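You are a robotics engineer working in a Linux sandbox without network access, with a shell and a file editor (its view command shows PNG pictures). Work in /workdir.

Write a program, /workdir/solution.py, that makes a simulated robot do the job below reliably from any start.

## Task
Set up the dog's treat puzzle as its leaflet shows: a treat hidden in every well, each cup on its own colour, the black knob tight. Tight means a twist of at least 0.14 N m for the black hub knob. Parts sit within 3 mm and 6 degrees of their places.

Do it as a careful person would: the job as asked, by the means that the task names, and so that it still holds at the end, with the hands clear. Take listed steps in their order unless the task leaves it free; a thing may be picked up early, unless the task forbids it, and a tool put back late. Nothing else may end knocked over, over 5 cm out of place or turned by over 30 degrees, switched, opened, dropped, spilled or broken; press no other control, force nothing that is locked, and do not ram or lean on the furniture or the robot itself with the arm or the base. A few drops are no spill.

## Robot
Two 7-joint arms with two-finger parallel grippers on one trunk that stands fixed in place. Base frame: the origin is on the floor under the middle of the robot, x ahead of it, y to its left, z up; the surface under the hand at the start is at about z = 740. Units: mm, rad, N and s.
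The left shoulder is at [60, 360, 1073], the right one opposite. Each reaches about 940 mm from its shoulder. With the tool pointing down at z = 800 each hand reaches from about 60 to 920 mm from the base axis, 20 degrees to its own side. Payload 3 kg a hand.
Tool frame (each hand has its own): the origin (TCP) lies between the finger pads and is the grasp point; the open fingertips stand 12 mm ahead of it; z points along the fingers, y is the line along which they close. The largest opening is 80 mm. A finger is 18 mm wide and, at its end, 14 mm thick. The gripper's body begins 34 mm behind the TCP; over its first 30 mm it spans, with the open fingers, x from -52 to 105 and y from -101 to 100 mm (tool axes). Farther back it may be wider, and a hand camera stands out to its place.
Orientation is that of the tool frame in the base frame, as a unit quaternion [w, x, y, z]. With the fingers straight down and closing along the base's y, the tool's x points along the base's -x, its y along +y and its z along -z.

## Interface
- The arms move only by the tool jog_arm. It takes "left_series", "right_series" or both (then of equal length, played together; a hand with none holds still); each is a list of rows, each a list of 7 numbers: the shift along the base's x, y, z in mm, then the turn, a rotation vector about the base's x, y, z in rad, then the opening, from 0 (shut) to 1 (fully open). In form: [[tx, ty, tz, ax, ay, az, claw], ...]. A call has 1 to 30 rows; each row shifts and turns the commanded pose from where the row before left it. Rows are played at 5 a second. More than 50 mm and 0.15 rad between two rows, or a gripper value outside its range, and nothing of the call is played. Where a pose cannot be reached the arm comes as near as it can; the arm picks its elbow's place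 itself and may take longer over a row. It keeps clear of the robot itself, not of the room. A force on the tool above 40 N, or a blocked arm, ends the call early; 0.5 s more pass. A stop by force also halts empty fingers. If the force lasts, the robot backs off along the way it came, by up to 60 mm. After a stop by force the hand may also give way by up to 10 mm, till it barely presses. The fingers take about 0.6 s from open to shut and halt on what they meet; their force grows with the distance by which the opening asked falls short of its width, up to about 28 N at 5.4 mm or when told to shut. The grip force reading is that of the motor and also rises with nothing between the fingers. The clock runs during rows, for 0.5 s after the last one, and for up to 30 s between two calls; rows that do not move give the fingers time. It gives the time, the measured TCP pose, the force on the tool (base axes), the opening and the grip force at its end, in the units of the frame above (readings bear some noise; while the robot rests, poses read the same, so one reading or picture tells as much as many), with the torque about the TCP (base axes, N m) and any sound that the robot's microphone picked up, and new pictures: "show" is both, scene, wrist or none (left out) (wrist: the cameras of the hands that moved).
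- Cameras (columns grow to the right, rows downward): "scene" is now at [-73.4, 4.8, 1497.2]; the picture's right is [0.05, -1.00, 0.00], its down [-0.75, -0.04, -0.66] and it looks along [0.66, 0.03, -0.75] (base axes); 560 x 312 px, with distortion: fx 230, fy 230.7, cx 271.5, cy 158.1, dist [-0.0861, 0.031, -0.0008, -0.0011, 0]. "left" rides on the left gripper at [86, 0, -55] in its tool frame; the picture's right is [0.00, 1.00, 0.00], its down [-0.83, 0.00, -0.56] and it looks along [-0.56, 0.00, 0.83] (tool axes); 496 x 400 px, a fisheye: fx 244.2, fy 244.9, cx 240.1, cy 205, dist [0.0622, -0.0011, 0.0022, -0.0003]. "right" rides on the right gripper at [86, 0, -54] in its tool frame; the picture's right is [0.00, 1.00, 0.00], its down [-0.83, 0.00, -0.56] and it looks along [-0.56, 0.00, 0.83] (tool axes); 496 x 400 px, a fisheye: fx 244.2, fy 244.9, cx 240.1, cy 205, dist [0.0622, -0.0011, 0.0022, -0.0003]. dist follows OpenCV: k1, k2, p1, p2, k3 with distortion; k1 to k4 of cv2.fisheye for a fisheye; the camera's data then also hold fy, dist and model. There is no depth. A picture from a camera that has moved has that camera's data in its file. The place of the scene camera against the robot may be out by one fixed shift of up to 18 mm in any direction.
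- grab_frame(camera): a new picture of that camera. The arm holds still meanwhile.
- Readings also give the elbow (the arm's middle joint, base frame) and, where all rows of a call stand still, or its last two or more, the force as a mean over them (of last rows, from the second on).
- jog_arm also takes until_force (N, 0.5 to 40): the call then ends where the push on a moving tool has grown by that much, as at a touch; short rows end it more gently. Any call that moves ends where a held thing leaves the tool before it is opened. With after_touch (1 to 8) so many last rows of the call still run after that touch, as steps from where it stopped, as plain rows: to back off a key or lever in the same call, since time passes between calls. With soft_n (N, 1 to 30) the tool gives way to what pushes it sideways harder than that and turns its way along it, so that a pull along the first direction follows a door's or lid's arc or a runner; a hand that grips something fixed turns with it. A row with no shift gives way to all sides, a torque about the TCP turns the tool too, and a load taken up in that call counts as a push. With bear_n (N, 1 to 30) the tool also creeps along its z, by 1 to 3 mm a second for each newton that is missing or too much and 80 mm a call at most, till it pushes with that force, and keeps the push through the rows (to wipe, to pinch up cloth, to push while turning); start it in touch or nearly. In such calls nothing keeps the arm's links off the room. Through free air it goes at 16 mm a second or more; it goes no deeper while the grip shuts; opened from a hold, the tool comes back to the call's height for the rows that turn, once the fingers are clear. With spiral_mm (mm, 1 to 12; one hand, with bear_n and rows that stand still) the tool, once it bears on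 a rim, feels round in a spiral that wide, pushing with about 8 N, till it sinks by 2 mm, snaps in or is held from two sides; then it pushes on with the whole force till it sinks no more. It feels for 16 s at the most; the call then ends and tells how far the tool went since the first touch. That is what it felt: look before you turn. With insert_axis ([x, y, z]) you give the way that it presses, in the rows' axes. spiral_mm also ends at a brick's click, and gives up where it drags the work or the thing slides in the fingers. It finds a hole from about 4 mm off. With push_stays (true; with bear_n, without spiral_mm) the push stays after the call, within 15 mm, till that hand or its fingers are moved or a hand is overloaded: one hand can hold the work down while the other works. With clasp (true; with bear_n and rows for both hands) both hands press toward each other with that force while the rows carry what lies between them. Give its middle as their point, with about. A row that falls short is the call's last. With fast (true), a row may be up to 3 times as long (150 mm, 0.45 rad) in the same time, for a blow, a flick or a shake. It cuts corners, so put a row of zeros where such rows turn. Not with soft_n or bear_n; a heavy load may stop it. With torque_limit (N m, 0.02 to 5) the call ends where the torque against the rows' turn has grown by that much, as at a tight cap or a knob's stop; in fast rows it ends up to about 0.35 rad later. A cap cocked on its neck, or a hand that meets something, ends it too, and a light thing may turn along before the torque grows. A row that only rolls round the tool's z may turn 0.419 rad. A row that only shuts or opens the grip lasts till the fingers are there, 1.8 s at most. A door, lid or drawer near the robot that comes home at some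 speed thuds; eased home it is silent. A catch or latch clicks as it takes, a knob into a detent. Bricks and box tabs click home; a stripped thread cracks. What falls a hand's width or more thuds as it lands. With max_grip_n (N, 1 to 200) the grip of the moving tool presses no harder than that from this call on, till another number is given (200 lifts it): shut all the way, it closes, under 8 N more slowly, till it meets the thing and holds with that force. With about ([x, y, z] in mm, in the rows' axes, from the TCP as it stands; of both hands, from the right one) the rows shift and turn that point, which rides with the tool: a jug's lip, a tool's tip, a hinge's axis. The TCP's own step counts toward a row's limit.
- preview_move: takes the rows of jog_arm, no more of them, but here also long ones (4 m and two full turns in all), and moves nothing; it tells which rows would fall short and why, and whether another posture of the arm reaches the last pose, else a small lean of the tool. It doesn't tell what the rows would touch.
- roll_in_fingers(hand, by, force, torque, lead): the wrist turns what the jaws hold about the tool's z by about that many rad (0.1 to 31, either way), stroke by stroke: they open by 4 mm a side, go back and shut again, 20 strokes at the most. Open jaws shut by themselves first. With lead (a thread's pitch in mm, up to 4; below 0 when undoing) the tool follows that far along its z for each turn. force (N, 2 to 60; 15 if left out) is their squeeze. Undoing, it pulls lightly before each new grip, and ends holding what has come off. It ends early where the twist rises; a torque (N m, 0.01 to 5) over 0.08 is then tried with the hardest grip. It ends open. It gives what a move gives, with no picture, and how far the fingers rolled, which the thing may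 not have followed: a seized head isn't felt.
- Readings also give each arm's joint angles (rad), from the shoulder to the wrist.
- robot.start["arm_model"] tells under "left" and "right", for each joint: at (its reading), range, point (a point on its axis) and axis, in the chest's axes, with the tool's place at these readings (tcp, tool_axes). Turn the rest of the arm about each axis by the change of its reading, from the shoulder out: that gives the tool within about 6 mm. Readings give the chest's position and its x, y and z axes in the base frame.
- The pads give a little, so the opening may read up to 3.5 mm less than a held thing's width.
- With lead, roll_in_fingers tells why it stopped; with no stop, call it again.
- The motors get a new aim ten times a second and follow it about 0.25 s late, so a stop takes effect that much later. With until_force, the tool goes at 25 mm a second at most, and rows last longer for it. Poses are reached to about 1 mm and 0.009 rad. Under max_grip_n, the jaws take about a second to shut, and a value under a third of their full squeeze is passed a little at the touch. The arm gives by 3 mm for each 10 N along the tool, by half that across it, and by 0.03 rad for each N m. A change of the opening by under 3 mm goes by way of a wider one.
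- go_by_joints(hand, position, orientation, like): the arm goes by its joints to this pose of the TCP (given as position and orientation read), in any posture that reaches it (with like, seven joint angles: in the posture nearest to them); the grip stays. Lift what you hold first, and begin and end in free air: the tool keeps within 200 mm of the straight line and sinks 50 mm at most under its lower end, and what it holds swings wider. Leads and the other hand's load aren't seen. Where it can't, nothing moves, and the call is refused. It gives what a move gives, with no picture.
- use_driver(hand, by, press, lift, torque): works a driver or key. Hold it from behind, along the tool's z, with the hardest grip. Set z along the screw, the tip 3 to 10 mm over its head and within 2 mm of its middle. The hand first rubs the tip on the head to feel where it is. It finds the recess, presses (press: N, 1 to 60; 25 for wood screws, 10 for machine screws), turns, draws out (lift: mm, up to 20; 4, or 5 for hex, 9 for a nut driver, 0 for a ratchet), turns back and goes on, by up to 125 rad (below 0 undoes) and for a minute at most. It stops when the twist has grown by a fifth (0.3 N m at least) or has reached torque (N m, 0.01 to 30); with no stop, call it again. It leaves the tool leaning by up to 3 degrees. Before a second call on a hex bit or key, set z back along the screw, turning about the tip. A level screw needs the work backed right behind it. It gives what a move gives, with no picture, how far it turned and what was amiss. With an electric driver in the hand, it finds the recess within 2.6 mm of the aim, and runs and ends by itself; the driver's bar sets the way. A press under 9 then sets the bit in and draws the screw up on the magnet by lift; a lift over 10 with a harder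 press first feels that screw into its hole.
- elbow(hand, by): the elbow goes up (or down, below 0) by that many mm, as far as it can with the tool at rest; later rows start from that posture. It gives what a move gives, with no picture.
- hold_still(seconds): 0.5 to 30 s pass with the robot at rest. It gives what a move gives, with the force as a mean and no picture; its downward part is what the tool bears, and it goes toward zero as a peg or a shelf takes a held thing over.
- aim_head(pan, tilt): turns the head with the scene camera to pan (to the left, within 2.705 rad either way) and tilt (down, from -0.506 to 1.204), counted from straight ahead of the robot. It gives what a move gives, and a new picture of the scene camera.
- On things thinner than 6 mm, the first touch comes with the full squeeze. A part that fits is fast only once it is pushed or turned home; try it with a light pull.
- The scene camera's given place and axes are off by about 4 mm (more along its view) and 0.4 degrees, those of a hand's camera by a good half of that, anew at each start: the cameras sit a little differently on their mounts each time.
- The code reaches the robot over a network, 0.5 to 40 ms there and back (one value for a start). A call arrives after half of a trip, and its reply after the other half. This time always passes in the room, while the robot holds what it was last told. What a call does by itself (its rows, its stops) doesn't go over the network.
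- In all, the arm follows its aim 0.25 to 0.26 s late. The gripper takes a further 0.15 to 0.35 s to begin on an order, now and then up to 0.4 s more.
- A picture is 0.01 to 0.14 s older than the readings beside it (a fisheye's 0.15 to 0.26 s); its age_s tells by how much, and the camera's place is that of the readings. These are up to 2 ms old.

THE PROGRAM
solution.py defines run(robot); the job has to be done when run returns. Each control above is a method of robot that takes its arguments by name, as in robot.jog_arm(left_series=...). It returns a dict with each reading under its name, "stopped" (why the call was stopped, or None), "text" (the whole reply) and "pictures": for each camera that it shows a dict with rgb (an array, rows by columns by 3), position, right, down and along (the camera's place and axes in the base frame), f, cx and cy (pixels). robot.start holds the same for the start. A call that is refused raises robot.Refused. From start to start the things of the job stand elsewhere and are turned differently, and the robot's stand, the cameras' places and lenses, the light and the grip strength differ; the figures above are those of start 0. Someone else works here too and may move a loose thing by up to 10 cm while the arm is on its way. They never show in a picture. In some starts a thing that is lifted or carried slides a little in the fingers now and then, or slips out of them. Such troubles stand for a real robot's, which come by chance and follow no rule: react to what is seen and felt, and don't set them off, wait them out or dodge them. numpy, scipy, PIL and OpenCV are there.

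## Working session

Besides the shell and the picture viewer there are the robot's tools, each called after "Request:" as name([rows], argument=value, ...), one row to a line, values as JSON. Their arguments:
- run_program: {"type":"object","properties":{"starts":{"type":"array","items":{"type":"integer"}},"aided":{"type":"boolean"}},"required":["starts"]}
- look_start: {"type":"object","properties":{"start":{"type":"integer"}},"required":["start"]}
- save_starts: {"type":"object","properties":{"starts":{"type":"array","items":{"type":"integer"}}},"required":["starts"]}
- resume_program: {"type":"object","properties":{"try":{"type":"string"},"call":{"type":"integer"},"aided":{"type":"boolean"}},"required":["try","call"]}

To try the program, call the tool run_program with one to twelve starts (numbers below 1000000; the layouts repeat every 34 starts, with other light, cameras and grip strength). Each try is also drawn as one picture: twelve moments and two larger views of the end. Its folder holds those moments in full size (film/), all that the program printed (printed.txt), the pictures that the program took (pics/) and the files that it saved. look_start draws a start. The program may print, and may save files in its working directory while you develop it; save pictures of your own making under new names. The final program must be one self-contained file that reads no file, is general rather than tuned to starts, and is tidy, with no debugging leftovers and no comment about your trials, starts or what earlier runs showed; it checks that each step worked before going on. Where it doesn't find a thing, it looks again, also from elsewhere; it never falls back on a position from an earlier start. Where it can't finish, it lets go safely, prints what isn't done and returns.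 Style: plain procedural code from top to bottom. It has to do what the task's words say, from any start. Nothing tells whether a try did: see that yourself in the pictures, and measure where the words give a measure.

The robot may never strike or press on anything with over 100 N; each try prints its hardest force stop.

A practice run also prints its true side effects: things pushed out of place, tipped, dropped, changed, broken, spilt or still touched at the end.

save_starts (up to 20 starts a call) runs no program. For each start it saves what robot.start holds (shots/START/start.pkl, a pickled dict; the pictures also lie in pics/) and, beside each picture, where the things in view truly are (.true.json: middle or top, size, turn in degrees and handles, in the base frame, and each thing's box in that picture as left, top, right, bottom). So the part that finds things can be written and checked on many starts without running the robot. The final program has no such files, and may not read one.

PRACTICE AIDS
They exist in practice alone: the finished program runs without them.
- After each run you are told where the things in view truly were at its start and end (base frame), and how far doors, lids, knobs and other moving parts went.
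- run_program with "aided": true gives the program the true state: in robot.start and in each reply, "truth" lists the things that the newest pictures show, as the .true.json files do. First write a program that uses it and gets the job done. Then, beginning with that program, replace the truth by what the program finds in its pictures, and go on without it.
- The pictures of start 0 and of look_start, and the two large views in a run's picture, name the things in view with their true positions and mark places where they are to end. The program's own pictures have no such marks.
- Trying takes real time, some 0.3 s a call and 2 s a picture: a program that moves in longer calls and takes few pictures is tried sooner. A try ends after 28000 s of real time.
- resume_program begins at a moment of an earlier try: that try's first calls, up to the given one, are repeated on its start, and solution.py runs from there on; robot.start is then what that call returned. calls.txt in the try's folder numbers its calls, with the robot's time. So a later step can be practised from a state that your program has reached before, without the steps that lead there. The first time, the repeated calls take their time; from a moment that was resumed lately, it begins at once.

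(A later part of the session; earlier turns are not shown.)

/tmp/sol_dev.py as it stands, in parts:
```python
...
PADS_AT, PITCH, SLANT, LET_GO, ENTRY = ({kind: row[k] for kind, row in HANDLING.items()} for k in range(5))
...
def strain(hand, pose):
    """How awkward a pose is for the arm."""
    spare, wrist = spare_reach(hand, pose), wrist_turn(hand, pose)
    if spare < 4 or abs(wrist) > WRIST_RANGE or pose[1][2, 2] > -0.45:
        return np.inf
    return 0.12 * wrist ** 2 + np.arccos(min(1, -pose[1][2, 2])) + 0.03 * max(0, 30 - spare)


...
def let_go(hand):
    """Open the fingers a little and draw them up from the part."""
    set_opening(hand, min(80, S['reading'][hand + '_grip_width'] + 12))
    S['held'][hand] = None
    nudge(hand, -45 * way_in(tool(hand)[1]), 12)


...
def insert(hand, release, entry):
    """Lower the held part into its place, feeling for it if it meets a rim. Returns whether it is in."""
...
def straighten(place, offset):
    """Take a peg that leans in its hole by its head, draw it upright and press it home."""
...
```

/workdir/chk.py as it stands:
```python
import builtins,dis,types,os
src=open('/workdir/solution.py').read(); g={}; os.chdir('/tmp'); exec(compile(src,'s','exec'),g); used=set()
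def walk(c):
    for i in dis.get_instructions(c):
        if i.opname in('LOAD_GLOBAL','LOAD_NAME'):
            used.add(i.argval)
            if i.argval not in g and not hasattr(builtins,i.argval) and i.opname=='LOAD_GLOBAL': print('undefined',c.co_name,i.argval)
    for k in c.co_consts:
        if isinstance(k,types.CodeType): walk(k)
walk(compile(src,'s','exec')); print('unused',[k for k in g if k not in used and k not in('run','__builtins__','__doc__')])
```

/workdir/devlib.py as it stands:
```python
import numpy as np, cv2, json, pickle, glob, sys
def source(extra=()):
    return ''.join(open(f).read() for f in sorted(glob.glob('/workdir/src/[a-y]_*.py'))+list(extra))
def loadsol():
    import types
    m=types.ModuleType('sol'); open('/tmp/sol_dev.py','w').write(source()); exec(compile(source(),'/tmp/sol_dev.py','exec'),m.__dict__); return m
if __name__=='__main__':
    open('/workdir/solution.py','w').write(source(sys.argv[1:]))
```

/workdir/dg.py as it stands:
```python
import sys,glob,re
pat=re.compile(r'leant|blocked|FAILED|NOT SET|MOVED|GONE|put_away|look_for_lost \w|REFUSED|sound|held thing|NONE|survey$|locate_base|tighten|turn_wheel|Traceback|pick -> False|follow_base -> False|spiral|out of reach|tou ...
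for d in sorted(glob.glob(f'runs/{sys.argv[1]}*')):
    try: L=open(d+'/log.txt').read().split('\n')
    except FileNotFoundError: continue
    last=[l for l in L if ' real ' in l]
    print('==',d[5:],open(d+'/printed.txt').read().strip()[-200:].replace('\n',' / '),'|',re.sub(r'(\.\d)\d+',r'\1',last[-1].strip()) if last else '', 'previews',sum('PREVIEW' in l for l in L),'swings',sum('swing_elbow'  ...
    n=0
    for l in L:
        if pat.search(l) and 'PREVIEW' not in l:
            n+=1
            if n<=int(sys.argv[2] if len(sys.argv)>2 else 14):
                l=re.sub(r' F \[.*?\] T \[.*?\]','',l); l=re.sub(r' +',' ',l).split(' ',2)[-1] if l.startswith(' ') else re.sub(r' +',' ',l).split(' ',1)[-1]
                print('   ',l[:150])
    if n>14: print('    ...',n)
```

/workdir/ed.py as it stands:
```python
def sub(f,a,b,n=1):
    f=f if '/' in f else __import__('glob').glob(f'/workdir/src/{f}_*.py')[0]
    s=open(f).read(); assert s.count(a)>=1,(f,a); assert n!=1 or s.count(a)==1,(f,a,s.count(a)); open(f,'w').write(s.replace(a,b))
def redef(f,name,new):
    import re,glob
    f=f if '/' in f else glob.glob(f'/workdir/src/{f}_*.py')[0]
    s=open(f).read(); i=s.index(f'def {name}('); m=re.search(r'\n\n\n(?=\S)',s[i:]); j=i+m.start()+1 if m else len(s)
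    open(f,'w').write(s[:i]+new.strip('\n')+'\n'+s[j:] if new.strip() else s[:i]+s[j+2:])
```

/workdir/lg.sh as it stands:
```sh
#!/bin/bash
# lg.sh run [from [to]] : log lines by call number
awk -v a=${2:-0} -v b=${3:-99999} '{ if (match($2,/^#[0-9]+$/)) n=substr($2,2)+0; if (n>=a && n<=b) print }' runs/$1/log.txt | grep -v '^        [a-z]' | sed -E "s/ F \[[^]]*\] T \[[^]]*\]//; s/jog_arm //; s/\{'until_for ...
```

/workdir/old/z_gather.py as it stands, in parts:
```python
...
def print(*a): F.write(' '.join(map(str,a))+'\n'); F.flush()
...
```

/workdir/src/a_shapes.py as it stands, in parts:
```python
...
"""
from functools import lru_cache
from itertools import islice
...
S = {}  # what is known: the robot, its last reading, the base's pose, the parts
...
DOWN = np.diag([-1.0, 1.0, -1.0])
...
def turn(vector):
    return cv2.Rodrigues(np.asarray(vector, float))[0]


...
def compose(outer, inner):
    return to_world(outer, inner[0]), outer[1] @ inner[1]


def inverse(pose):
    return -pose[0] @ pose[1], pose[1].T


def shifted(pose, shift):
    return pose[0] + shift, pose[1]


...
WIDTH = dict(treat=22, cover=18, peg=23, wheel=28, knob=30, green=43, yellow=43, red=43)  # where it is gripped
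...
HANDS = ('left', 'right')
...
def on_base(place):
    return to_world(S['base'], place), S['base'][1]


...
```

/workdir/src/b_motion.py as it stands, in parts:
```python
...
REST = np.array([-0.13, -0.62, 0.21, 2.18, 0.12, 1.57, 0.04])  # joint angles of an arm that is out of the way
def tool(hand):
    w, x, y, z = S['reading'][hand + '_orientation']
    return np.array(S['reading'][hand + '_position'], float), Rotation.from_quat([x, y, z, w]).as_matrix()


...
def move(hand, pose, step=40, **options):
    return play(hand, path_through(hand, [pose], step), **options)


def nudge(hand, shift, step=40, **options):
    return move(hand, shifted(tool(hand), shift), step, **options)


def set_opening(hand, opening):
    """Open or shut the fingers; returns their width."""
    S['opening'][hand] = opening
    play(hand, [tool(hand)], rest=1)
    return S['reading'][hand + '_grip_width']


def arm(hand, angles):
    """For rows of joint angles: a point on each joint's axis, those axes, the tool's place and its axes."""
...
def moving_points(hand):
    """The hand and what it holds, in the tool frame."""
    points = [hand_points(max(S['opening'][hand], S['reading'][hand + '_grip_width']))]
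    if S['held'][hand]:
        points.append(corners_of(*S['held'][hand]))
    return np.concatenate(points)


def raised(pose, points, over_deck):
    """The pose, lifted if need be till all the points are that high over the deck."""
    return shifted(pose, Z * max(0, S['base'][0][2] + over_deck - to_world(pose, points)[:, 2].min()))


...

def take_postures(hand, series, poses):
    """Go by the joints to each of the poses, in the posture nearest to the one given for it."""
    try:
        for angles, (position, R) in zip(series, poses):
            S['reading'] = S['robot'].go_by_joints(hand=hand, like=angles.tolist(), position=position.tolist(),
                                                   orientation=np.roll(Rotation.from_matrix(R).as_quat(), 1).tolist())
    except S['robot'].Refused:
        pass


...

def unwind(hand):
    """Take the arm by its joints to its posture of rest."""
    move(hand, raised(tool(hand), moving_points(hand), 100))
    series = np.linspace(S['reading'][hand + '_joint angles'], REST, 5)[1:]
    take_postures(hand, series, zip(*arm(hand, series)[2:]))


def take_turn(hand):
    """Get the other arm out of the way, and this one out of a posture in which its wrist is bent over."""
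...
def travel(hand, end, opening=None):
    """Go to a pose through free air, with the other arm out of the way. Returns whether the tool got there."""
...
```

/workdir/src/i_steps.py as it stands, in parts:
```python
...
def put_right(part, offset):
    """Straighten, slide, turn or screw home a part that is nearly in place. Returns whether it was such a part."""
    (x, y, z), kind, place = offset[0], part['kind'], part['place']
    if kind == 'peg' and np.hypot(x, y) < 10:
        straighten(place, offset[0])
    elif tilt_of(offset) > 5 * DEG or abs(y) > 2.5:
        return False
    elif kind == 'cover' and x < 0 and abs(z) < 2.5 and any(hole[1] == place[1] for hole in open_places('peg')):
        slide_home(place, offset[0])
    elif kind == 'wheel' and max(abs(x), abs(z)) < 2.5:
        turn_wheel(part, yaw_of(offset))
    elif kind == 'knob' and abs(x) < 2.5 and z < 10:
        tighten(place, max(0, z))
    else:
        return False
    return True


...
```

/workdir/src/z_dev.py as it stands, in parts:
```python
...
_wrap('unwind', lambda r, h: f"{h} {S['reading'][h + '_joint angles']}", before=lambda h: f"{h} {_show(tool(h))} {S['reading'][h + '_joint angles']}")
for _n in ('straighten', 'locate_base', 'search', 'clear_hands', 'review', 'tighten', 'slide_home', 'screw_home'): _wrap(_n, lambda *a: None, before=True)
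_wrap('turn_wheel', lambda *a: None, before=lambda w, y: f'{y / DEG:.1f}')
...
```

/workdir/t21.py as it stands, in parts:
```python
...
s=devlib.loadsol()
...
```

```bash
cd /workdir; for r in 79 104 120; do echo == $r; W=190 ./lg.sh 019_start$r 60 | grep -v 'PREVIEW\|follow_base\|ring_of\|fit_mount\|check_hold\|lower\|swing' ; done | cut -c1-190
```

```text
== 79
#82 > uf2 [-32.8 46.1 13. ] w 0.1 TOUCH 
#83 touch_deck -> 775.9
#83 update -> 
#83 bring peg [12 95 6] barred 0
#89 inspect -> left peg([-136.6 -195.3 -5. ] l0 y0.0) s1.73 err[ 0.1 -0.1 -0.1] t0 y-110.0
#89 make_plan -> left ([-136.6 -195.3 12.5] l0 y-90.0) o41 None
#92 still_there -> [-0.2 -0. 0.5] err[-0.1 -0.1 0.3] t0 y-110.0 [74 78 80] fill0.74
#98 pick -> True w21.9 [peg ([-0.3 0. 17.9] l0 y-90.0)]
#112 offset_of -> peg ([-0.7 0.1 1.3] l1 y-0.0) [94 89] fill1.00 goal-true err[ 0.9 -0.1 -0.1] t0 y-80.0
#112 bring peg [ 12 -95 6] barred 0
#119 inspect -> right peg([ 141.9 -418.6 -14. ] l0 y0.0) s1.99 err[ 0.6 0.5 -0.1] t0 y52.0
#119 make_plan -> right ([ 141.9 -418.6 3.5] l0 y45.0) o41 None
#122 still_there -> [-0. 0.1 0.5] err[0.6 0.6 0.4] t0 y52.0 [83 90 91] fill0.96
#130 pick -> True w21.9 [peg ([-0.2 0. 17. ] l0 y45.0)]
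#159 offset_of -> peg ([ 0.4 -0.3 2. ] l1 y0.0) [97 72] fill0.99 goal-true err[ 0.4 1.2 -0.1] t0 y72.0
#162 > uf9 [13. 78.2 31.9] w 0.0 TOUCH 
#162 PUSHED [13. 78.2 31.9]
#167 PUSHED [ 22.7 -96.1 34.4]
#169 review
#175 offset_of -> peg ([-0.6 0.4 0.7] l0 y0.0) [95 96] fill0.98 goal-true err[ 1.6 -0.1 -0.1] t0 y-81.0
#175 offset_of -> peg ([-0.3 0.4 1.1] l1 y0.0) [94 98] fill1.00 goal-true err[ 1.3 -0. -0.1] t0 y78.0
#177 TWIST [-1.082, -1.004, 1.955, 2.716, -0.101, -0.443, 1.693]
#177 unwind left ([-244. 78.4 80.2] l51 y17.1) [-1.082, -1.004, 1.955, 2.716, -0.101, -0.443, 1.693]
#182 unwind -> left [-0.115, -0.618, 0.199, 2.18, 0.115, 1.569, 0.044]
#185 TWIST [-1.058, -1.086, 1.871, 2.698, -0.361, -0.461, 1.351]
#185 unwind right ([-243.4 -81.7 80.1] l51 y17.0) [-1.058, -1.086, 1.871, 2.698, -0.361, -0.461, 1.351]
#190 unwind -> right [-0.117, -0.621, 0.201, 2.183, 0.115, 1.564, 0.045]
#191 survey
#253 update -> 
#253 survey -> None
#253 clear_hands
#254 real 584.1487007141113 cpu 99.578332274 room 15.342899995463029
== 104
#73 > uf2 [-34.7 45.7 12.3] w 0.2 TOUCH 
#74 touch_deck -> 776.0
#74 update -> 
#74 bring peg [12 95 6] barred 0
#80 inspect -> left peg([-208.6 -201.9 -14. ] l0 y0.0) s1.99 err[ 0.9 -0.1 0. ] t0 y-39.0
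#80 make_plan -> left ([-208.6 -201.9 3.5] l0 y-90.0) o41 None
#83 still_there -> [-0.1 -0.2 0.7] err[ 0.7 -0.2 0.7] t0 y-39.0 [92 90 86] fill0.78
#91 pick -> True w22.0 [peg ([ 0.4 0. 17.7] l0 y-90.0)]
#97 > uf4 [13. 93.8 37.8] w 22.0 TOUCH 
#108 offset_of -> peg ([0.6 0.5 1.3] l1 y-0.0) [96 79] fill0.97 goal-true err[-0.3 -0.3 -0. ] t0 y-10.0
#108 bring peg [ 12 -95 6] barred 0
#115 inspect -> right peg([ 123.2 -415.6 -14. ] l0 y0.0) s2.08 err[ 0.7 -0.8 0. ] t0 y-15.0
#115 make_plan -> right ([ 123.2 -415.6 3.5] l0 y45.0) o41 None
#118 still_there -> [0.1 0. 0.5] err[ 0.8 -0.8 0.6] t0 y-15.0 [89 92 90] fill0.96
#125 pick -> True w22.2 [peg ([-0.4 0. 17.4] l0 y45.0)]
#131 > uf4 [ 12.2 -96.3 24.1] w 22.2 TOUCH 
#139 offset_of -> peg ([ 0.5 -0.6 1.4] l1 y-0.0) [97 88] fill0.98 goal-true err[0.7 0.1 0. ] t0 y14.0
#143 > uf9 [12.3 81.6 34.6] w 0.0 TOUCH 
#143 PUSHED [12.3 81.6 34.6]
#148 PUSHED [ 21.6 -94.8 33.9]
#150 review
#156 offset_of -> peg ([0.7 0.4 0.9] l0 y0.0) [97 95] fill0.99 goal-true err[ 0.3 -0.7 -0. ] t0 y-12.0
#156 offset_of -> peg ([-0. -0.6 1.3] l0 y-0.0) [98 97] fill1.00 goal-true err[1.5 0.4 0. ] t0 y10.0
#161 TWIST [2.218, 1.225, -1.145, 2.484, 2.541, 0.229, -0.675]
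#161 unwind left ([-243.1 81.4 79.1] l52 y17.5) [2.218, 1.225, -1.145, 2.484, 2.541, 0.229, -0.675]
#166 unwind -> left [-0.112, -0.618, 0.199, 2.18, 0.113, 1.569, 0.052]
#169 TWIST [-1.016, -1.119, 1.817, 2.555, -0.661, -0.339, 1.665]
#169 unwind right ([-245. -79.3 80.6] l52 y17.3) [-1.016, -1.119, 1.817, 2.555, -0.661, -0.339, 1.665]
#174 unwind -> right [-0.117, -0.621, 0.202, 2.182, 0.112, 1.566, 0.047]
#175 survey
#236 update -> 
#236 survey -> None
#236 clear_hands
#237 real 574.237598657608 cpu 87.514055016 room 21.17895539366424
== 120
#79 > uf2 [-35.8 45.7 12.4] w 0.1 TOUCH 
#80 touch_deck -> 776.0
#80 update -> 
#80 bring peg [12 95 6] barred 0
#86 inspect -> left peg([-189.5 -209.8 -5. ] l0 y0.0) s1.96 err[-0.1 -0.5 -0. ] t0 y178.0
#86 make_plan -> left ([-189.5 -209.8 12.5] l0 y-90.0) o41 None
#89 still_there -> [-0.1 -0.1 0.6] err[-0.2 -0.6 0.6] t0 y178.0 [83 90 81] fill0.72
#94 pick -> True w21.8 [peg ([ 0.2 0. 17.4] l0 y-90.0)]
#108 offset_of -> peg ([-0.4 -0.4 2. ] l1 y0.0) [97 88] fill0.99 goal-true err[-0.3 -0.8 0. ] t0 y-153.0
#108 bring peg [ 12 -95 6] barred 0
#115 inspect -> right peg([ 137.9 -416.9 -14.1] l0 y0.0) s2.09 err[-0.6 0.4 -0.1] t0 y134.0
#115 make_plan -> right ([ 137.9 -416.9 3.4] l0 y45.0) o41 None
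#118 still_there -> [ 0.1 -0. 0.4] err[-0.5 0.4 0.4] t0 y134.0 [93 87 90] fill0.97
#123 pick -> True w21.6 [peg ([ 0.2 0. 17.1] l0 y45.0)]
#149 offset_of -> peg ([ 0.5 0.9 -0.2] l1 y-0.0) [87 89] fill0.99 goal-true err[-0.5 -0. -0. ] t0 y159.0
#153 > uf9 [11.5 79.6 32.5] w 0.0 TOUCH 
#153 PUSHED [11.5 79.6 32.5]
#158 PUSHED [ 23. -93.4 33.3]
#160 review
#166 offset_of -> peg ([0.1 0.7 0.2] l0 y0.0) [96 92] fill0.97 goal-true err[-1.1 -1. 0. ] t0 y-151.0
#166 offset_of -> peg ([0.2 0.5 0.8] l0 y0.0) [96 98] fill0.99 goal-true err[-0.5 -1. -0. ] t0 y154.0
#171 TWIST [2.475, 1.325, -1.103, 2.628, 2.354, 0.265, -0.274]
#171 unwind left ([-243.8 79.7 81.5] l52 y17.4) [2.475, 1.325, -1.103, 2.628, 2.354, 0.265, -0.274]
#173 > go_by_joints {'hand': 'left', 'like': [1.8627500000000001, 0.697, -0.90825, 2.56775, 1.64175, 0.5335000000000001, -0.20299999999999999], 'position': [364.0915102177707, 111.1109569451
#176 unwind -> left [-0.113, -0.616, 0.199, 2.178, 0.113, 1.573, 0.049]
#179 TWIST [-0.845, -1.061, 1.822, 2.677, -0.532, -0.267, 1.597]
#179 unwind right ([-243.9 -81.2 79.5] l52 y17.0) [-0.845, -1.061, 1.822, 2.677, -0.532, -0.267, 1.597]
#184 unwind -> right [-0.117, -0.618, 0.204, 2.178, 0.113, 1.567, 0.045]
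#185 survey
#245 update -> 
#245 survey -> None
#245 clear_hands
#246 real 573.0260610580444 cpu 89.795210831 room 26.08464928746153
```

```bash
cd /workdir; export OMP_NUM_THREADS=1; cat > e1.py <<'E'
from ed import *
redef('b','unwind','''
def unwind(hand):
    """Take the arm by its joints to its posture of rest, keeping the hand well above the parts."""
    points = moving_points(hand)
    move(hand, raised(tool(hand), points, 80))
    series = np.linspace(S['reading'][hand + '_joint angles'], REST, 8)[1:]
    take_postures(hand, series, [raised(pose, points, 100) for pose in zip(*arm(hand, series)[2:])])
''')
redef('i','straighten','''
def reseat(place, offset):
    """Take a peg that leans in its hole by its head, draw it upright and out, and set it in again."""
    seat, lean = shifted(on_base(place), Z * max(0, offset[2] - 2)), S['base'][1] @ X * 1.5 * offset[0]
    grips = [(seat[0] + lean + Z * (PADS_AT['peg'] + 7), seat[1] @ turn(Z * spin) @ DOWN) for spin in (0, np.pi)]
    hand, grip = min(((hand, grip) for hand in HANDS for grip in grips), key=lambda option: strain(*option))
    if not travel(hand, shifted(grip, 35 * Z), 54):
        return
    if move(hand, grip, 3, until_force=3) and abs(set_opening(hand, 0) - WIDTH['peg']) < 5:
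        S['held'][hand] = 'peg', compose(inverse(shifted(grip, -lean)), seat)
        nudge(hand, -lean, 1, until_force=4)
        nudge(hand, 20 * Z, 2, until_force=6)
        insert(hand, on_base(place), ENTRY['peg'])
    let_go(hand)
''')
sub('i',"straighten(place, offset[0])","reseat(place, offset[0])")
sub('i','"""Straighten, slide,','"""Set in again, slide,')
sub('/workdir/src/z_dev.py',"'straighten'","'reseat'")
E
python3 e1.py; python3 devlib.py; python3 chk.py; cat > t29.py <<'E'
from t21 import *
s.S['bench']=s.S['base']=(np.array([655,52,776.]),np.eye(3))
for h,q in (('left',[2.475, 1.325, -1.103, 2.628, 2.354, 0.265, -0.274]),('left',[2.218, 1.225, -1.145, 2.484, 2.541, 0.229, -0.675]),('right',[-1.016, -1.119, 1.817, 2.555, -0.661, -0.339, 1.665])):
    Q=np.linspace(q,s.REST,8); A=s.arm(h,Q)
    print(h); print(A[2].round().T); print(A[0][:,3].round().T)
E
python3 t29.py
```

```text
unused []
left
[[ 411.  375.  325.  325.  375.  430.  449.  417.]
 [ 131.  144.   92.   19.   -1.   58.  172.  298.]
 [ 858.  735.  700.  764.  891. 1030. 1150. 1252.]]
[[-143.  -35.   72.  146.  162.  118.   32.  -55.]
 [ 107.   69.   90.  162.  257.  336.  365.  328.]
 [1114. 1187. 1257. 1318. 1365. 1393. 1398. 1377.]]
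left
[[ 463.  445.  420.  426.  454.  472.  461.  417.]
 [ 134.  127.   73.   18.   16.   79.  183.  298.]
 [ 855.  759.  742.  813.  938. 1066. 1168. 1252.]]
[[ -66.   36.  123.  170.  166.  112.   28.  -55.]
 [  68.   67.  112.  192.  279.  346.  365.  328.]
 [1148. 1214. 1277. 1330. 1371. 1395. 1398. 1377.]]
right
[[ 461.  509.  526.  523.  507.  483.  453.  417.]
 [ -27.  -14.  -39.  -94. -160. -222. -269. -298.]
 [ 857.  993. 1117. 1208. 1257. 1271. 1264. 1252.]]
[[ -26.  -49.  -67.  -78.  -83.  -80.  -70.  -55.]
 [ -69.  -95. -128. -165. -206. -249. -290. -328.]
 [1193. 1230. 1264. 1296. 1323. 1346. 1364. 1377.]]
```

```bash
cd /workdir; export OMP_NUM_THREADS=1; cat > e1.py <<'E'
from ed import *
redef('b','take_postures','''
def take_postures(hand, series, poses):
    """Go by the joints to each of the poses that the arm can take, in the posture nearest to the one given for it."""
    for angles, (position, R) in zip(series, poses):
        with suppress(S['robot'].Refused):
            S['reading'] = S['robot'].go_by_joints(hand=hand, like=angles.tolist(), position=position.tolist(),
                                                   orientation=np.roll(Rotation.from_matrix(R).as_quat(), 1).tolist())
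''')
sub('a',"from functools import lru_cache","from contextlib import suppress\nfrom functools import lru_cache")
E
python3 e1.py; python3 devlib.py; python3 chk.py; python3 devlib.py src/z_dev.py; sed -i "s/|force limit')/|passed its limit|unwind \\\\w|reseat')/" dg.py; grep pat= dg.py
```

```text
unused []
pat=re.compile(r'leant|blocked|FAILED|NOT SET|MOVED|GONE|put_away|look_for_lost \w|REFUSED|sound|held thing|NONE|survey$|locate_base|tighten|turn_wheel|Traceback|pick -> False|follow_base -> False|spiral|out of reach|touched|passed its limit|unwind \w|reseat')
```

Request:
run_program(starts=[147,146,140,139,142,144,148,149,152,160,162,163], aided=true)

```text
start 147: the program ran to its end; ended at 1250 s after 791 calls; force stops 0; side effects: none; picture: runs/020_start147/film.png
truly, at the start (base frame, mm): liver treat middle [497.0, 156.0, 751.0], turned -91.0 degrees; liver treat middle [523.0, 113.0, 757.0], turned 141.0 degrees; liver treat middle [479.0, -153.0, 748.0], turned 176.0 degrees; liver treat middle [453.0, 149.0, 748.0], turned -65.0 degrees; liver treat middle [428.0, 31.0, 748.0], turned 132.0 degrees; liver treat middle [520.0, 55.0, 757.0], turned -158.0 degrees; liver treat middle [550.0, -121.0, 757.0], turned -94.0 degrees; red hiding cup middle [497.0, -237.0, 763.0], turned -156.0 degrees; yellow hiding cup middle [854.0, -352.0, 763.0], turned -162.0 degrees; green hiding cup middle [850.0, -248.0, 763.0], turned 96.0 degrees; orange sliding cover middle [519.0, -30.0, 764.0], turned 35.0 degrees; white locking peg middle [846.0, -417.0, 762.0], turned 52.0 degrees; orange sliding cover middle [635.0, 297.0, 764.0], turned -90.0 degrees; white locking peg middle [568.0, -193.0, 771.0], turned -110.0 degrees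; purple spinner wheel middle [760.0, 252.0, 759.0], turned -90.0 degrees; black hub knob middle [435.0, -172.0, 749.0], turned -174.0 degrees
truly, at the end (base frame, mm): liver treat middle [637.0, 37.0, 770.0], turned -56.0 degrees; liver treat middle [634.0, -32.0, 767.0], turned -35.0 degrees; liver treat middle [778.0, 2.0, 767.0], turned 87.0 degrees; red hiding cup middle [634.0, 37.0, 793.0], turned -94.0 degrees; yellow hiding cup middle [635.0, -32.0, 793.0], turned -103.0 degrees; green hiding cup middle [779.0, 1.0, 793.0], turned 114.0 degrees; orange sliding cover middle [755.0, 96.0, 791.0], turned -90.0 degrees; white locking peg middle [715.0, -93.0, 782.0], turned 37.0 degrees; orange sliding cover middle [754.0, -93.0, 791.0], turned -90.0 degrees; white locking peg middle [716.0, 97.0, 782.0], turned -51.0 degrees; purple spinner wheel middle [704.0, 2.0, 786.0], turned -91.0 degrees; black hub knob middle [704.0, 2.0, 806.0], turned -158.0 degrees
The puzzle is set up.

start 146: the program ran to its end; ended at 1400 s after 830 calls; force stops 0; side effects: none; picture: runs/020_start146/film.png
truly, at the start (base frame, mm): liver treat middle [487.0, 149.0, 757.0], turned 78.0 degrees; liver treat middle [445.0, 224.0, 751.0], turned 88.0 degrees; liver treat middle [435.0, 107.0, 748.0], turned -26.0 degrees; liver treat middle [442.0, 56.0, 751.0], turned -87.0 degrees; liver treat middle [518.0, -189.0, 757.0], turned 55.0 degrees; liver treat middle [448.0, -126.0, 748.0], turned -91.0 degrees; liver treat middle [505.0, -80.0, 757.0], turned -90.0 degrees; red hiding cup middle [720.0, -53.0, 766.0], turned -90.0 degrees; yellow hiding cup middle [887.0, -125.0, 757.0], turned -147.0 degrees; green hiding cup middle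 [886.0, -230.0, 757.0], turned -111.0 degrees; orange sliding cover middle [490.0, 427.0, 764.0], turned -61.0 degrees; white locking peg middle [463.0, -52.0, 771.0], turned -90.0 degrees; orange sliding cover middle [481.0, 313.0, 764.0], turned -85.0 degrees; white locking peg middle [507.0, -40.0, 771.0], turned 4.0 degrees; purple spinner wheel middle [710.0, 402.0, 759.0], turned -90.0 degrees; black hub knob middle [332.0, 30.0, 749.0], turned -177.0 degrees
truly, at the end (base frame, mm): red hiding cup middle [584.0, 186.0, 793.0], turned -45.0 degrees; yellow hiding cup middle [585.0, 117.0, 793.0], turned -131.0 degrees; green hiding cup middle [730.0, 151.0, 793.0], turned -96.0 degrees; orange sliding cover middle [705.0, 57.0, 791.0], turned -90.0 degrees; white locking peg middle [666.0, 57.0, 782.0], turned -31.0 degrees; orange sliding cover middle [705.0, 247.0, 791.0], turned -90.0 degrees; white locking peg middle [666.0, 246.0, 782.0], turned 94.0 degrees; purple spinner wheel middle [654.0, 151.0, 786.0], turned -90.0 degrees; black hub knob middle [654.0, 151.0, 806.0], turned -138.0 degrees
The puzzle is set up.

start 140: the program ran to its end; ended at 1429 s after 942 calls; force stops 0; side effects: none; picture: runs/020_start140/film.png
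truly, at the start (base frame, mm): liver treat middle [507.0, 238.0, 757.0], turned 125.0 degrees; liver treat middle [363.0, 58.0, 748.0], turned -42.0 degrees; liver treat middle [442.0, 67.0, 751.0], turned 88.0 degrees; liver treat middle [416.0, -128.0, 748.0], turned -138.0 degrees; liver treat middle [493.0, 122.0, 757.0], turned 86.0 degrees; liver treat middle [488.0, -202.0, 757.0], turned 43.0 degrees; liver treat middle [487.0, -118.0, 757.0], turned 159.0 degrees; red hiding cup middle [395.0, -72.0, 757.0], turned 178.0 degrees; yellow hiding cup middle [720.0, -278.0, 766.0], turned -90.0 degrees; green hiding cup middle [897.0, -393.0, 757.0], turned 68.0 degrees; orange sliding cover middle [585.0, 217.0, 764.0], turned -90.0 degrees; white locking peg middle [625.0, -213.0, 771.0], turned -90.0 degrees; orange sliding cover middle [585.0, 297.0, 764.0], turned -90.0 degrees; white locking peg middle [873.0, -276.0, 762.0], turned 69.0 degrees; purple spinner wheel middle [710.0, 252.0, 759.0], turned -90.0 degrees; black hub knob middle [462.0, -303.0, 757.0], turned -121.0 degrees
truly, at the end (base frame, mm): liver treat middle [584.0, -35.0, 767.0], turned -71.0 degrees; liver treat middle [586.0, 34.0, 767.0], turned -121.0 degrees; liver treat middle [728.0, -1.0, 767.0], turned -137.0 degrees; red hiding cup middle [583.0, 32.0, 793.0], turned -151.0 degrees; yellow hiding cup middle [583.0, -36.0, 793.0], turned -74.0 degrees; green hiding cup middle [728.0, -1.0, 793.0], turned 97.0 degrees; orange sliding cover middle [702.0, 94.0, 791.0], turned -90.0 degrees; white locking peg middle [664.0, 95.0, 782.0], turned -120.0 degrees; orange sliding cover middle [703.0, -96.0, 791.0], turned -90.0 degrees; white locking peg middle [665.0, -96.0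, 782.0], turned 24.0 degrees; purple spinner wheel middle [652.0, -1.0, 786.0], turned -90.0 degrees; black hub knob middle [652.0, -1.0, 806.0], turned -88.0 degrees
The puzzle is set up.

start 139: the program ran to its end; ended at 1244 s after 770 calls; force stops 1, the hardest at 40 N; side effects: none; picture: runs/020_start139/film.png
truly, at the start (base frame, mm): liver treat middle [535.0, 47.0, 748.0], turned 159.0 degrees; liver treat middle [479.0, 30.0, 748.0], turned -13.0 degrees; liver treat middle [605.0, 377.0, 757.0], turned 166.0 degrees; liver treat middle [492.0, -124.0, 748.0], turned 40.0 degrees; liver treat middle [500.0, -215.0, 748.0], turned -99.0 degrees; liver treat middle [526.0, -19.0, 748.0], turned 90.0 degrees; liver treat middle [550.0, 96.0, 752.0], turned 94.0 degrees; red hiding cup middle [820.0, -153.0, 766.0], turned -90.0 degrees; yellow hiding cup middle [579.0, -228.0, 766.0], turned -38.0 degrees; green hiding cup middle [820.0, -303.0, 766.0], turned -90.0 degrees; orange sliding cover middle [470.0, 104.0, 755.0], turned 146.0 degrees; white locking peg middle [598.0, -22.0, 771.0], turned -109.0 degrees; orange sliding cover middle [685.0, 347.0, 764.0], turned -90.0 degrees; white locking peg middle [885.0, -288.0, 771.0], turned -171.0 degrees; purple spinner wheel middle [810.0, 302.0, 759.0], turned -90.0 degrees; black hub knob middle [608.0, -143.0, 757.0], turned -99.0 degrees
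truly, at the end (base frame, mm): liver treat middle [685.0, 87.0, 767.0], turned 136.0 degrees; liver treat middle [830.0, 52.0, 767.0], turned 101.0 degrees; liver treat middle [685.0, 17.0, 767.0], turned -24.0 degrees; red hiding cup middle [685.0, 86.0, 793.0], turned -30.0 degrees; yellow hiding cup middle [684.0, 17.0, 793.0], turned -38.0 degrees; green hiding cup middle [831.0, 51.0, 793.0], turned -105.0 degrees; orange sliding cover middle [805.0, -43.0, 791.0], turned -90.0 degrees; white locking peg middle [767.0, 146.0, 782.0], turned -63.0 degrees; orange sliding cover middle [805.0, 146.0, 791.0], turned -90.0 degrees; white locking peg middle [766.0, -43.0, 782.0], turned 173.0 degrees; purple spinner wheel middle [754.0, 51.0, 786.0], turned -90.0 degrees; black hub knob middle [754.0, 52.0, 806.0], turned -78.0 degrees
The puzzle is set up.

start 142: the program ran to its end; ended at 1324 s after 800 calls; force stops 0; side effects: none; picture: runs/020_start142/film.png
truly, at the start (base frame, mm): liver treat middle [472.0, -76.0, 748.0], turned -40.0 degrees; liver treat middle [519.0, -15.0, 748.0], turned 179.0 degrees; liver treat middle [502.0, 122.0, 748.0], turned -47.0 degrees; liver treat middle [592.0, -270.0, 757.0], turned 79.0 degrees; liver treat middle [562.0, -18.0, 757.0], turned 86.0 degrees; liver treat middle [608.0, 172.0, 757.0], turned 130.0 degrees; liver treat middle [611.0, -33.0, 757.0], turned -165.0 degrees; red hiding cup middle [820.0, -203.0, 766.0], turned -90.0 degrees; yellow hiding cup middle [820.0, -278.0, 766.0], turned -90.0 degrees; green hiding cup middle [610.0, -218.0, 766.0], turned 4.0 degrees; orange sliding cover middle [685.0, 217.0, 764.0], turned -90.0 degrees; white locking peg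 middle [573.0, -317.0, 771.0], turned -91.0 degrees; orange sliding cover middle [518.0, 198.0, 755.0], turned 87.0 degrees; white locking peg middle [878.0, -331.0, 771.0], turned 160.0 degrees; purple spinner wheel middle [810.0, 252.0, 759.0], turned -90.0 degrees; black hub knob middle [504.0, -227.0, 749.0], turned -10.0 degrees
truly, at the end (base frame, mm): liver treat middle [684.0, -34.0, 767.0], turned 164.0 degrees; liver treat middle [685.0, 34.0, 767.0], turned 94.0 degrees; red hiding cup middle [683.0, 34.0, 793.0], turned -75.0 degrees; yellow hiding cup middle [684.0, -33.0, 793.0], turned -75.0 degrees; green hiding cup middle [829.0, 1.0, 793.0], turned 64.0 degrees; orange sliding cover middle [804.0, 96.0, 791.0], turned -90.0 degrees; white locking peg middle [766.0, -94.0, 782.0], turned -106.0 degrees; orange sliding cover middle [804.0, -94.0, 791.0], turned -90.0 degrees; white locking peg middle [766.0, 95.0, 782.0], turned 131.0 degrees; purple spinner wheel middle [753.0, 1.0, 786.0], turned -90.0 degrees; black hub knob middle [754.0, 1.0, 806.0], turned 36.0 degrees
The puzzle is set up.

start 144: the program ran to its end; ended at 1184 s after 776 calls; force stops 0; side effects: none; picture: runs/020_start144/film.png
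truly, at the start (base frame, mm): liver treat middle [414.0, 29.0, 748.0], turned -53.0 degrees; liver treat middle [546.0, 100.0, 757.0], turned 68.0 degrees; liver treat middle [546.0, 48.0, 757.0], turned 151.0 degrees; liver treat middle [478.0, -7.0, 748.0], turned 152.0 degrees; liver treat middle [481.0, -54.0, 748.0], turned -72.0 degrees; liver treat middle [500.0, 123.0, 752.0], turned 72.0 degrees; liver treat middle [437.0, 125.0, 748.0], turned -24.0 degrees; red hiding cup middle [850.0, -236.0, 763.0], turned 115.0 degrees; yellow hiding cup middle [770.0, -228.0, 766.0], turned -90.0 degrees; green hiding cup middle [856.0, -329.0, 762.0], turned -124.0 degrees; orange sliding cover middle [635.0, 267.0, 764.0], turned -90.0 degrees; white locking peg middle [561.0, -235.0, 771.0], turned -17.0 degrees; orange sliding cover middle [516.0, 330.0, 764.0], turned 99.0 degrees; white locking peg middle [499.0, -225.0, 762.0], turned -24.0 degrees; purple spinner wheel middle [760.0, 302.0, 759.0], turned -90.0 degrees; black hub knob middle [555.0, -139.0, 757.0], turned 77.0 degrees
truly, at the end (base frame, mm): liver treat middle [634.0, 17.0, 767.0], turned -38.0 degrees; liver treat middle [779.0, 51.0, 767.0], turned -102.0 degrees; liver treat middle [635.0, 85.0, 767.0], turned -25.0 degrees; red hiding cup middle [634.0, 87.0, 793.0], turned -126.0 degrees; yellow hiding cup middle [634.0, 18.0, 793.0], turned -90.0 degrees; green hiding cup middle [780.0, 50.0, 793.0], turned -95.0 degrees; orange sliding cover middle [755.0, 146.0, 791.0], turned -90.0 degrees; white locking peg middle [716.0, 145.0, 782.0], turned 43.0 degrees; orange sliding cover middle [754.0, -44.0, 791.0], turned 90.0 degrees; white locking peg middle [716.0, -43.0,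 782.0], turned 50.0 degrees; purple spinner wheel middle [703.0, 52.0, 786.0], turned -91.0 degrees; black hub knob middle [704.0, 51.0, 806.0], turned 90.0 degrees
The puzzle is set up.

start 148: the program ran to its end; ended at 1534 s after 734 calls; force stops 0; side effects: none; picture: runs/020_start148/film.png
truly, at the start (base frame, mm): liver treat middle [514.0, 55.0, 757.0], turned 174.0 degrees; liver treat middle [556.0, 55.0, 757.0], turned -61.0 degrees; liver treat middle [444.0, 76.0, 748.0], turned 140.0 degrees; liver treat middle [450.0, 146.0, 748.0], turned 168.0 degrees; liver treat middle [527.0, -220.0, 757.0], turned 90.0 degrees; liver treat middle [563.0, -303.0, 757.0], turned 120.0 degrees; liver treat middle [468.0, -163.0, 748.0], turned -14.0 degrees; red hiding cup middle [770.0, -203.0, 766.0], turned -90.0 degrees; yellow hiding cup middle [900.0, -305.0, 757.0], turned 63.0 degrees; green hiding cup middle [513.0, -286.0, 766.0], turned 1.0 degrees; orange sliding cover middle [428.0, -1.0, 755.0], turned -155.0 degrees; white locking peg middle [675.0, -213.0, 771.0], turned -90.0 degrees; orange sliding cover middle [503.0, 267.0, 762.0], turned -177.0 degrees; white locking peg middle [545.0, -73.0, 771.0], turned 61.0 degrees; purple spinner wheel middle [760.0, 252.0, 759.0], turned -90.0 degrees; black hub knob middle [408.0, -133.0, 749.0], turned -46.0 degrees
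truly, at the end (base frame, mm): liver treat middle [772.0, 3.0, 767.0], turned 74.0 degrees; liver treat middle [626.0, -22.0, 767.0], turned 149.0 degrees; liver treat middle [630.0, 45.0, 767.0], turned 175.0 degrees; red hiding cup middle [770.0, -203.0, 766.0], turned -90.0 degrees; yellow hiding cup middle [900.0, -305.0, 757.0], turned 63.0 degrees; green hiding cup middle [513.0, -286.0, 766.0], turned 1.0 degrees; orange sliding cover middle [737.0, -89.0, 791.0], turned 85.0 degrees; white locking peg middle [699.0, -87.0, 782.0], turned -125.0 degrees; orange sliding cover middle [752.0, 99.0, 791.0], turned 86.0 degrees; white locking peg middle [715.0, 102.0, 782.0], turned 117.0 degrees; purple spinner wheel middle [695.0, 9.0, 786.0], turned -95.0 degrees; black hub knob middle [685.0, 205.0, 757.0], turned 17.0 degrees
Stopped: a knob couldn't be brought to its place.
Not done: 1 x knob not in place, 1 x green cup not in place, 1 x yellow cup not in place, 1 x red cup not in place, the knob not tight.

start 149: the program ran to its end; ended at 1194 s after 773 calls; force stops 0; side effects: none; picture: runs/020_start149/film.png
truly, at the start (base frame, mm): liver treat middle [557.0, 328.0, 757.0], turned 3.0 degrees; liver treat middle [561.0, 121.0, 757.0], turned 157.0 degrees; liver treat middle [543.0, 194.0, 757.0], turned 66.0 degrees; liver treat middle [496.0, -84.0, 748.0], turned 139.0 degrees; liver treat middle [431.0, -19.0, 748.0], turned -121.0 degrees; liver treat middle [494.0, -145.0, 748.0], turned -55.0 degrees; liver treat middle [475.0, -4.0, 748.0], turned 172.0 degrees; red hiding cup middle [770.0, -203.0, 766.0], turned -90.0 degrees; yellow hiding cup middle [856.0, -362.0, 762.0], turned -140.0 degrees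; green hiding cup middle [858.0, -288.0, 762.0], turned -154.0 degrees; orange sliding cover middle [542.0, 245.0, 764.0], turned -88.0 degrees; white locking peg middle [511.0, -286.0, 771.0], turned 10.0 degrees; orange sliding cover middle [486.0, 87.0, 760.0], turned 144.0 degrees; white locking peg middle [498.0, -238.0, 762.0], turned 164.0 degrees; purple spinner wheel middle [760.0, 252.0, 759.0], turned -90.0 degrees; black hub knob middle [547.0, -201.0, 757.0], turned 2.0 degrees
truly, at the end (base frame, mm): liver treat middle [635.0, -33.0, 767.0], turned -136.0 degrees; liver treat middle [779.0, 1.0, 767.0], turned 19.0 degrees; red hiding cup middle [634.0, 35.0, 793.0], turned -30.0 degrees; yellow hiding cup middle [633.0, -34.0, 793.0], turned -80.0 degrees; green hiding cup middle [779.0, 0.0, 793.0], turned -158.0 degrees; orange sliding cover middle [753.0, -94.0, 791.0], turned -90.0 degrees; white locking peg middle [715.0, -94.0, 782.0], turned -20.0 degrees; orange sliding cover middle [754.0, 96.0, 791.0], turned -90.0 degrees; white locking peg middle [715.0, 96.0, 782.0], turned -121.0 degrees; purple spinner wheel middle [704.0, 1.0, 786.0], turned -90.0 degrees; black hub knob middle [703.0, 1.0, 806.0], turned 17.0 degrees
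The puzzle is set up.

start 152: the program ran to its end; ended at 1227 s after 817 calls; force stops 0; side effects: none; picture: runs/020_start152/film.png
truly, at the start (base frame, mm): liver treat middle [483.0, -8.0, 757.0], turned 25.0 degrees; liver treat middle [375.0, 59.0, 748.0], turned -152.0 degrees; liver treat middle [480.0, 363.0, 757.0], turned 108.0 degrees; liver treat middle [445.0, 182.0, 748.0], turned 84.0 degrees; liver treat middle [386.0, 106.0, 748.0], turned 67.0 degrees; liver treat middle [498.0, -234.0, 757.0], turned -3.0 degrees; liver treat middle [444.0, -130.0, 748.0], turned -129.0 degrees; red hiding cup middle [720.0, -153.0, 766.0], turned -90.0 degrees; yellow hiding cup middle [720.0, -228.0, 766.0], turned -90.0 degrees; green hiding cup middle [805.0, -267.0, 762.0], turned -127.0 degrees; orange sliding cover middle [585.0, 267.0, 764.0], turned -90.0 degrees; white locking peg middle [407.0, -21.0, 762.0], turned 150.0 degrees; orange sliding cover middle [406.0, 265.0, 755.0], turned 25.0 degrees; white locking peg middle [625.0, -233.0, 771.0], turned -90.0 degrees; purple spinner wheel middle [710.0, 302.0, 759.0], turned -90.0 degrees; black hub knob middle [439.0, -74.0, 749.0], turned -141.0 degrees
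truly, at the end (base frame, mm): red hiding cup middle [583.0, 85.0, 793.0], turned -30.0 degrees; yellow hiding cup middle [583.0, 18.0, 793.0], turned -90.0 degrees; green hiding cup middle [729.0, 52.0, 793.0], turned -100.0 degrees; orange sliding cover middle [703.0, 147.0, 791.0], turned -90.0 degrees; white locking peg middle [665.0, 147.0, 782.0], turned -120.0 degrees; orange sliding cover middle [704.0, -42.0, 791.0], turned 90.0 degrees; white locking peg middle [665.0, -42.0, 782.0], turned -150.0 degrees; purple spinner wheel middle [652.0, 52.0, 786.0], turned -90.0 degrees; black hub knob middle [653.0, 52.0, 806.0], turned -35.0 degrees
The puzzle is set up.

start 160: the program ran to its end; ended at 1278 s after 794 calls; force stops 0; side effects: none; picture: runs/020_start160/film.png
truly, at the start (base frame, mm): liver treat middle [508.0, 335.0, 757.0], turned 154.0 degrees; liver treat middle [492.0, -220.0, 757.0], turned 22.0 degrees; liver treat middle [384.0, 92.0, 748.0], turned 45.0 degrees; liver treat middle [444.0, -36.0, 748.0], turned 68.0 degrees; liver treat middle [403.0, -156.0, 748.0], turned -61.0 degrees; liver treat middle [504.0, -149.0, 757.0], turned 175.0 degrees; liver treat middle [446.0, -95.0, 751.0], turned -89.0 degrees; red hiding cup middle [720.0, -203.0, 766.0], turned -90.0 degrees; yellow hiding cup middle [879.0, -294.0, 757.0], turned 27.0 degrees; green hiding cup middle [720.0, -353.0, 766.0], turned -90.0 degrees; orange sliding cover middle [443.0, 209.0, 761.0], turned 129.0 degrees; white locking peg middle [498.0, 3.0, 771.0], turned 132.0 degrees; orange sliding cover middle [585.0, 297.0, 764.0], turned -90.0 degrees; white locking peg middle [816.0, -279.0, 762.0], turned -27.0 degrees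; purple spinner wheel middle [710.0, 252.0, 759.0], turned -90.0 degrees; black hub knob middle [516.0, -321.0, 757.0], turned -42.0 degrees
truly, at the end (base frame, mm): liver treat middle [584.0, -32.0, 767.0], turned 124.0 degrees; liver treat middle [729.0, 1.0, 767.0], turned -61.0 degrees; liver treat middle [585.0, 36.0, 767.0], turned 113.0 degrees; red hiding cup middle [585.0, 35.0, 793.0], turned -30.0 degrees; yellow hiding cup middle [583.0, -33.0, 793.0], turned 57.0 degrees; green hiding cup middle [729.0, 1.0, 793.0], turned -105.0 degrees; orange sliding cover middle [704.0, 96.0, 791.0], turned -90.0 degrees; white locking peg middle [665.0, 97.0, 782.0], turned -168.0 degrees; orange sliding cover middle [704.0, -93.0, 791.0], turned -90.0 degrees; white locking peg middle [666.0, -94.0, 782.0], turned -27.0 degrees; purple spinner wheel middle [654.0, 2.0, 786.0], turned -91.0 degrees; black hub knob middle [654.0, 1.0, 806.0], turned -12.0 degrees
The puzzle is set up.

start 162: the program ran to its end; ended at 1311 s after 853 calls; force stops 0; side effects: none; picture: runs/020_start162/film.png
truly, at the start (base frame, mm): liver treat middle [399.0, 198.0, 748.0], turned -143.0 degrees; liver treat middle [457.0, 277.0, 748.0], turned 66.0 degrees; liver treat middle [515.0, 348.0, 757.0], turned 46.0 degrees; liver treat middle [544.0, -35.0, 757.0], turned 110.0 degrees; liver treat middle [548.0, 413.0, 757.0], turned -78.0 degrees; liver treat middle [553.0, 200.0, 757.0], turned 54.0 degrees; liver treat middle [450.0, 153.0, 748.0], turned 104.0 degrees; red hiding cup middle [524.0, 75.0, 766.0], turned -174.0 degrees; yellow hiding cup middle [770.0, -128.0, 766.0], turned -90.0 degrees; green hiding cup middle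 [835.0, -210.0, 766.0], turned 90.0 degrees; orange sliding cover middle [635.0, 367.0, 764.0], turned -90.0 degrees; white locking peg middle [463.0, 95.0, 762.0], turned 36.0 degrees; orange sliding cover middle [635.0, 447.0, 764.0], turned -90.0 degrees; white locking peg middle [847.0, -147.0, 762.0], turned 105.0 degrees; purple spinner wheel middle [760.0, 402.0, 759.0], turned -90.0 degrees; black hub knob middle [428.0, 8.0, 749.0], turned -47.0 degrees
truly, at the end (base frame, mm): red hiding cup middle [635.0, 186.0, 793.0], turned -129.0 degrees; yellow hiding cup middle [634.0, 117.0, 793.0], turned -90.0 degrees; green hiding cup middle [779.0, 152.0, 793.0], turned 60.0 degrees; orange sliding cover middle [755.0, 246.0, 791.0], turned -90.0 degrees; white locking peg middle [716.0, 247.0, 782.0], turned 96.0 degrees; orange sliding cover middle [755.0, 57.0, 791.0], turned -90.0 degrees; white locking peg middle [717.0, 58.0, 782.0], turned 62.0 degrees; purple spinner wheel middle [704.0, 151.0, 786.0], turned -90.0 degrees; black hub knob middle [705.0, 152.0, 806.0], turned -17.0 degrees
The puzzle is set up.

start 163: the program ran to its end; ended at 2822 s after 1885 calls; force stops 0; side effects: none; picture: runs/020_start163/film.png
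truly, at the start (base frame, mm): liver treat middle [420.0, 142.0, 748.0], turned -63.0 degrees; liver treat middle [493.0, 357.0, 748.0], turned -62.0 degrees; liver treat middle [499.0, -101.0, 748.0], turned -77.0 degrees; liver treat middle [553.0, 62.0, 757.0], turned -56.0 degrees; liver treat middle [497.0, 82.0, 748.0], turned 131.0 degrees; liver treat middle [518.0, 2.0, 757.0], turned 41.0 degrees; liver treat middle [498.0, 142.0, 751.0], turned -89.0 degrees; red hiding cup middle [770.0, -103.0, 766.0], turned -90.0 degrees; yellow hiding cup middle [770.0, -178.0, 766.0], turned -90.0 degrees; green hiding cup middle [857.0, -230.0, 762.0], turned 147.0 degrees; orange sliding cover middle [515.0, 200.0, 764.0], turned 86.0 degrees; white locking peg middle [569.0, -133.0, 771.0], turned 6.0 degrees; orange sliding cover middle [635.0, 397.0, 764.0], turned -90.0 degrees; white locking peg middle [877.0, -156.0, 762.0], turned -75.0 degrees; purple spinner wheel middle [760.0, 352.0, 759.0], turned -90.0 degrees; black hub knob middle [523.0, -151.0, 757.0], turned 157.0 degrees
truly, at the end (base frame, mm): liver treat middle [633.0, 62.0, 767.0], turned -138.0 degrees; liver treat middle [702.0, 67.0, 767.0], turned 27.0 degrees; red hiding cup middle [770.0, -103.0, 766.0], turned -90.0 degrees; yellow hiding cup middle [770.0, -178.0, 766.0], turned -90.0 degrees; green hiding cup middle [859.0, -230.0, 762.0], turned 147.0 degrees; orange sliding cover middle [754.0, 188.0, 791.0], turned 89.0 degrees; white locking peg middle [615.0, -92.0, 771.0], turned 9.0 degrees; orange sliding cover middle [751.0, -2.0, 791.0], turned -91.0 degrees; white locking peg middle [715.0, 190.0, 782.0], turned -105.0 degrees; purple spinner wheel middle [760.0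, 352.0, 759.0], turned -90.0 degrees; black hub knob middle [523.0, -151.0, 757.0], turned 157.0 degrees
Stopped: a peg couldn't be brought to its place.
Not done: 1 x peg not in place, 1 x wheel not in place, 1 x knob not in place, 1 x green cup not in place, 1 x yellow cup not in place, 1 x red cup not in place, the knob not tight.
```

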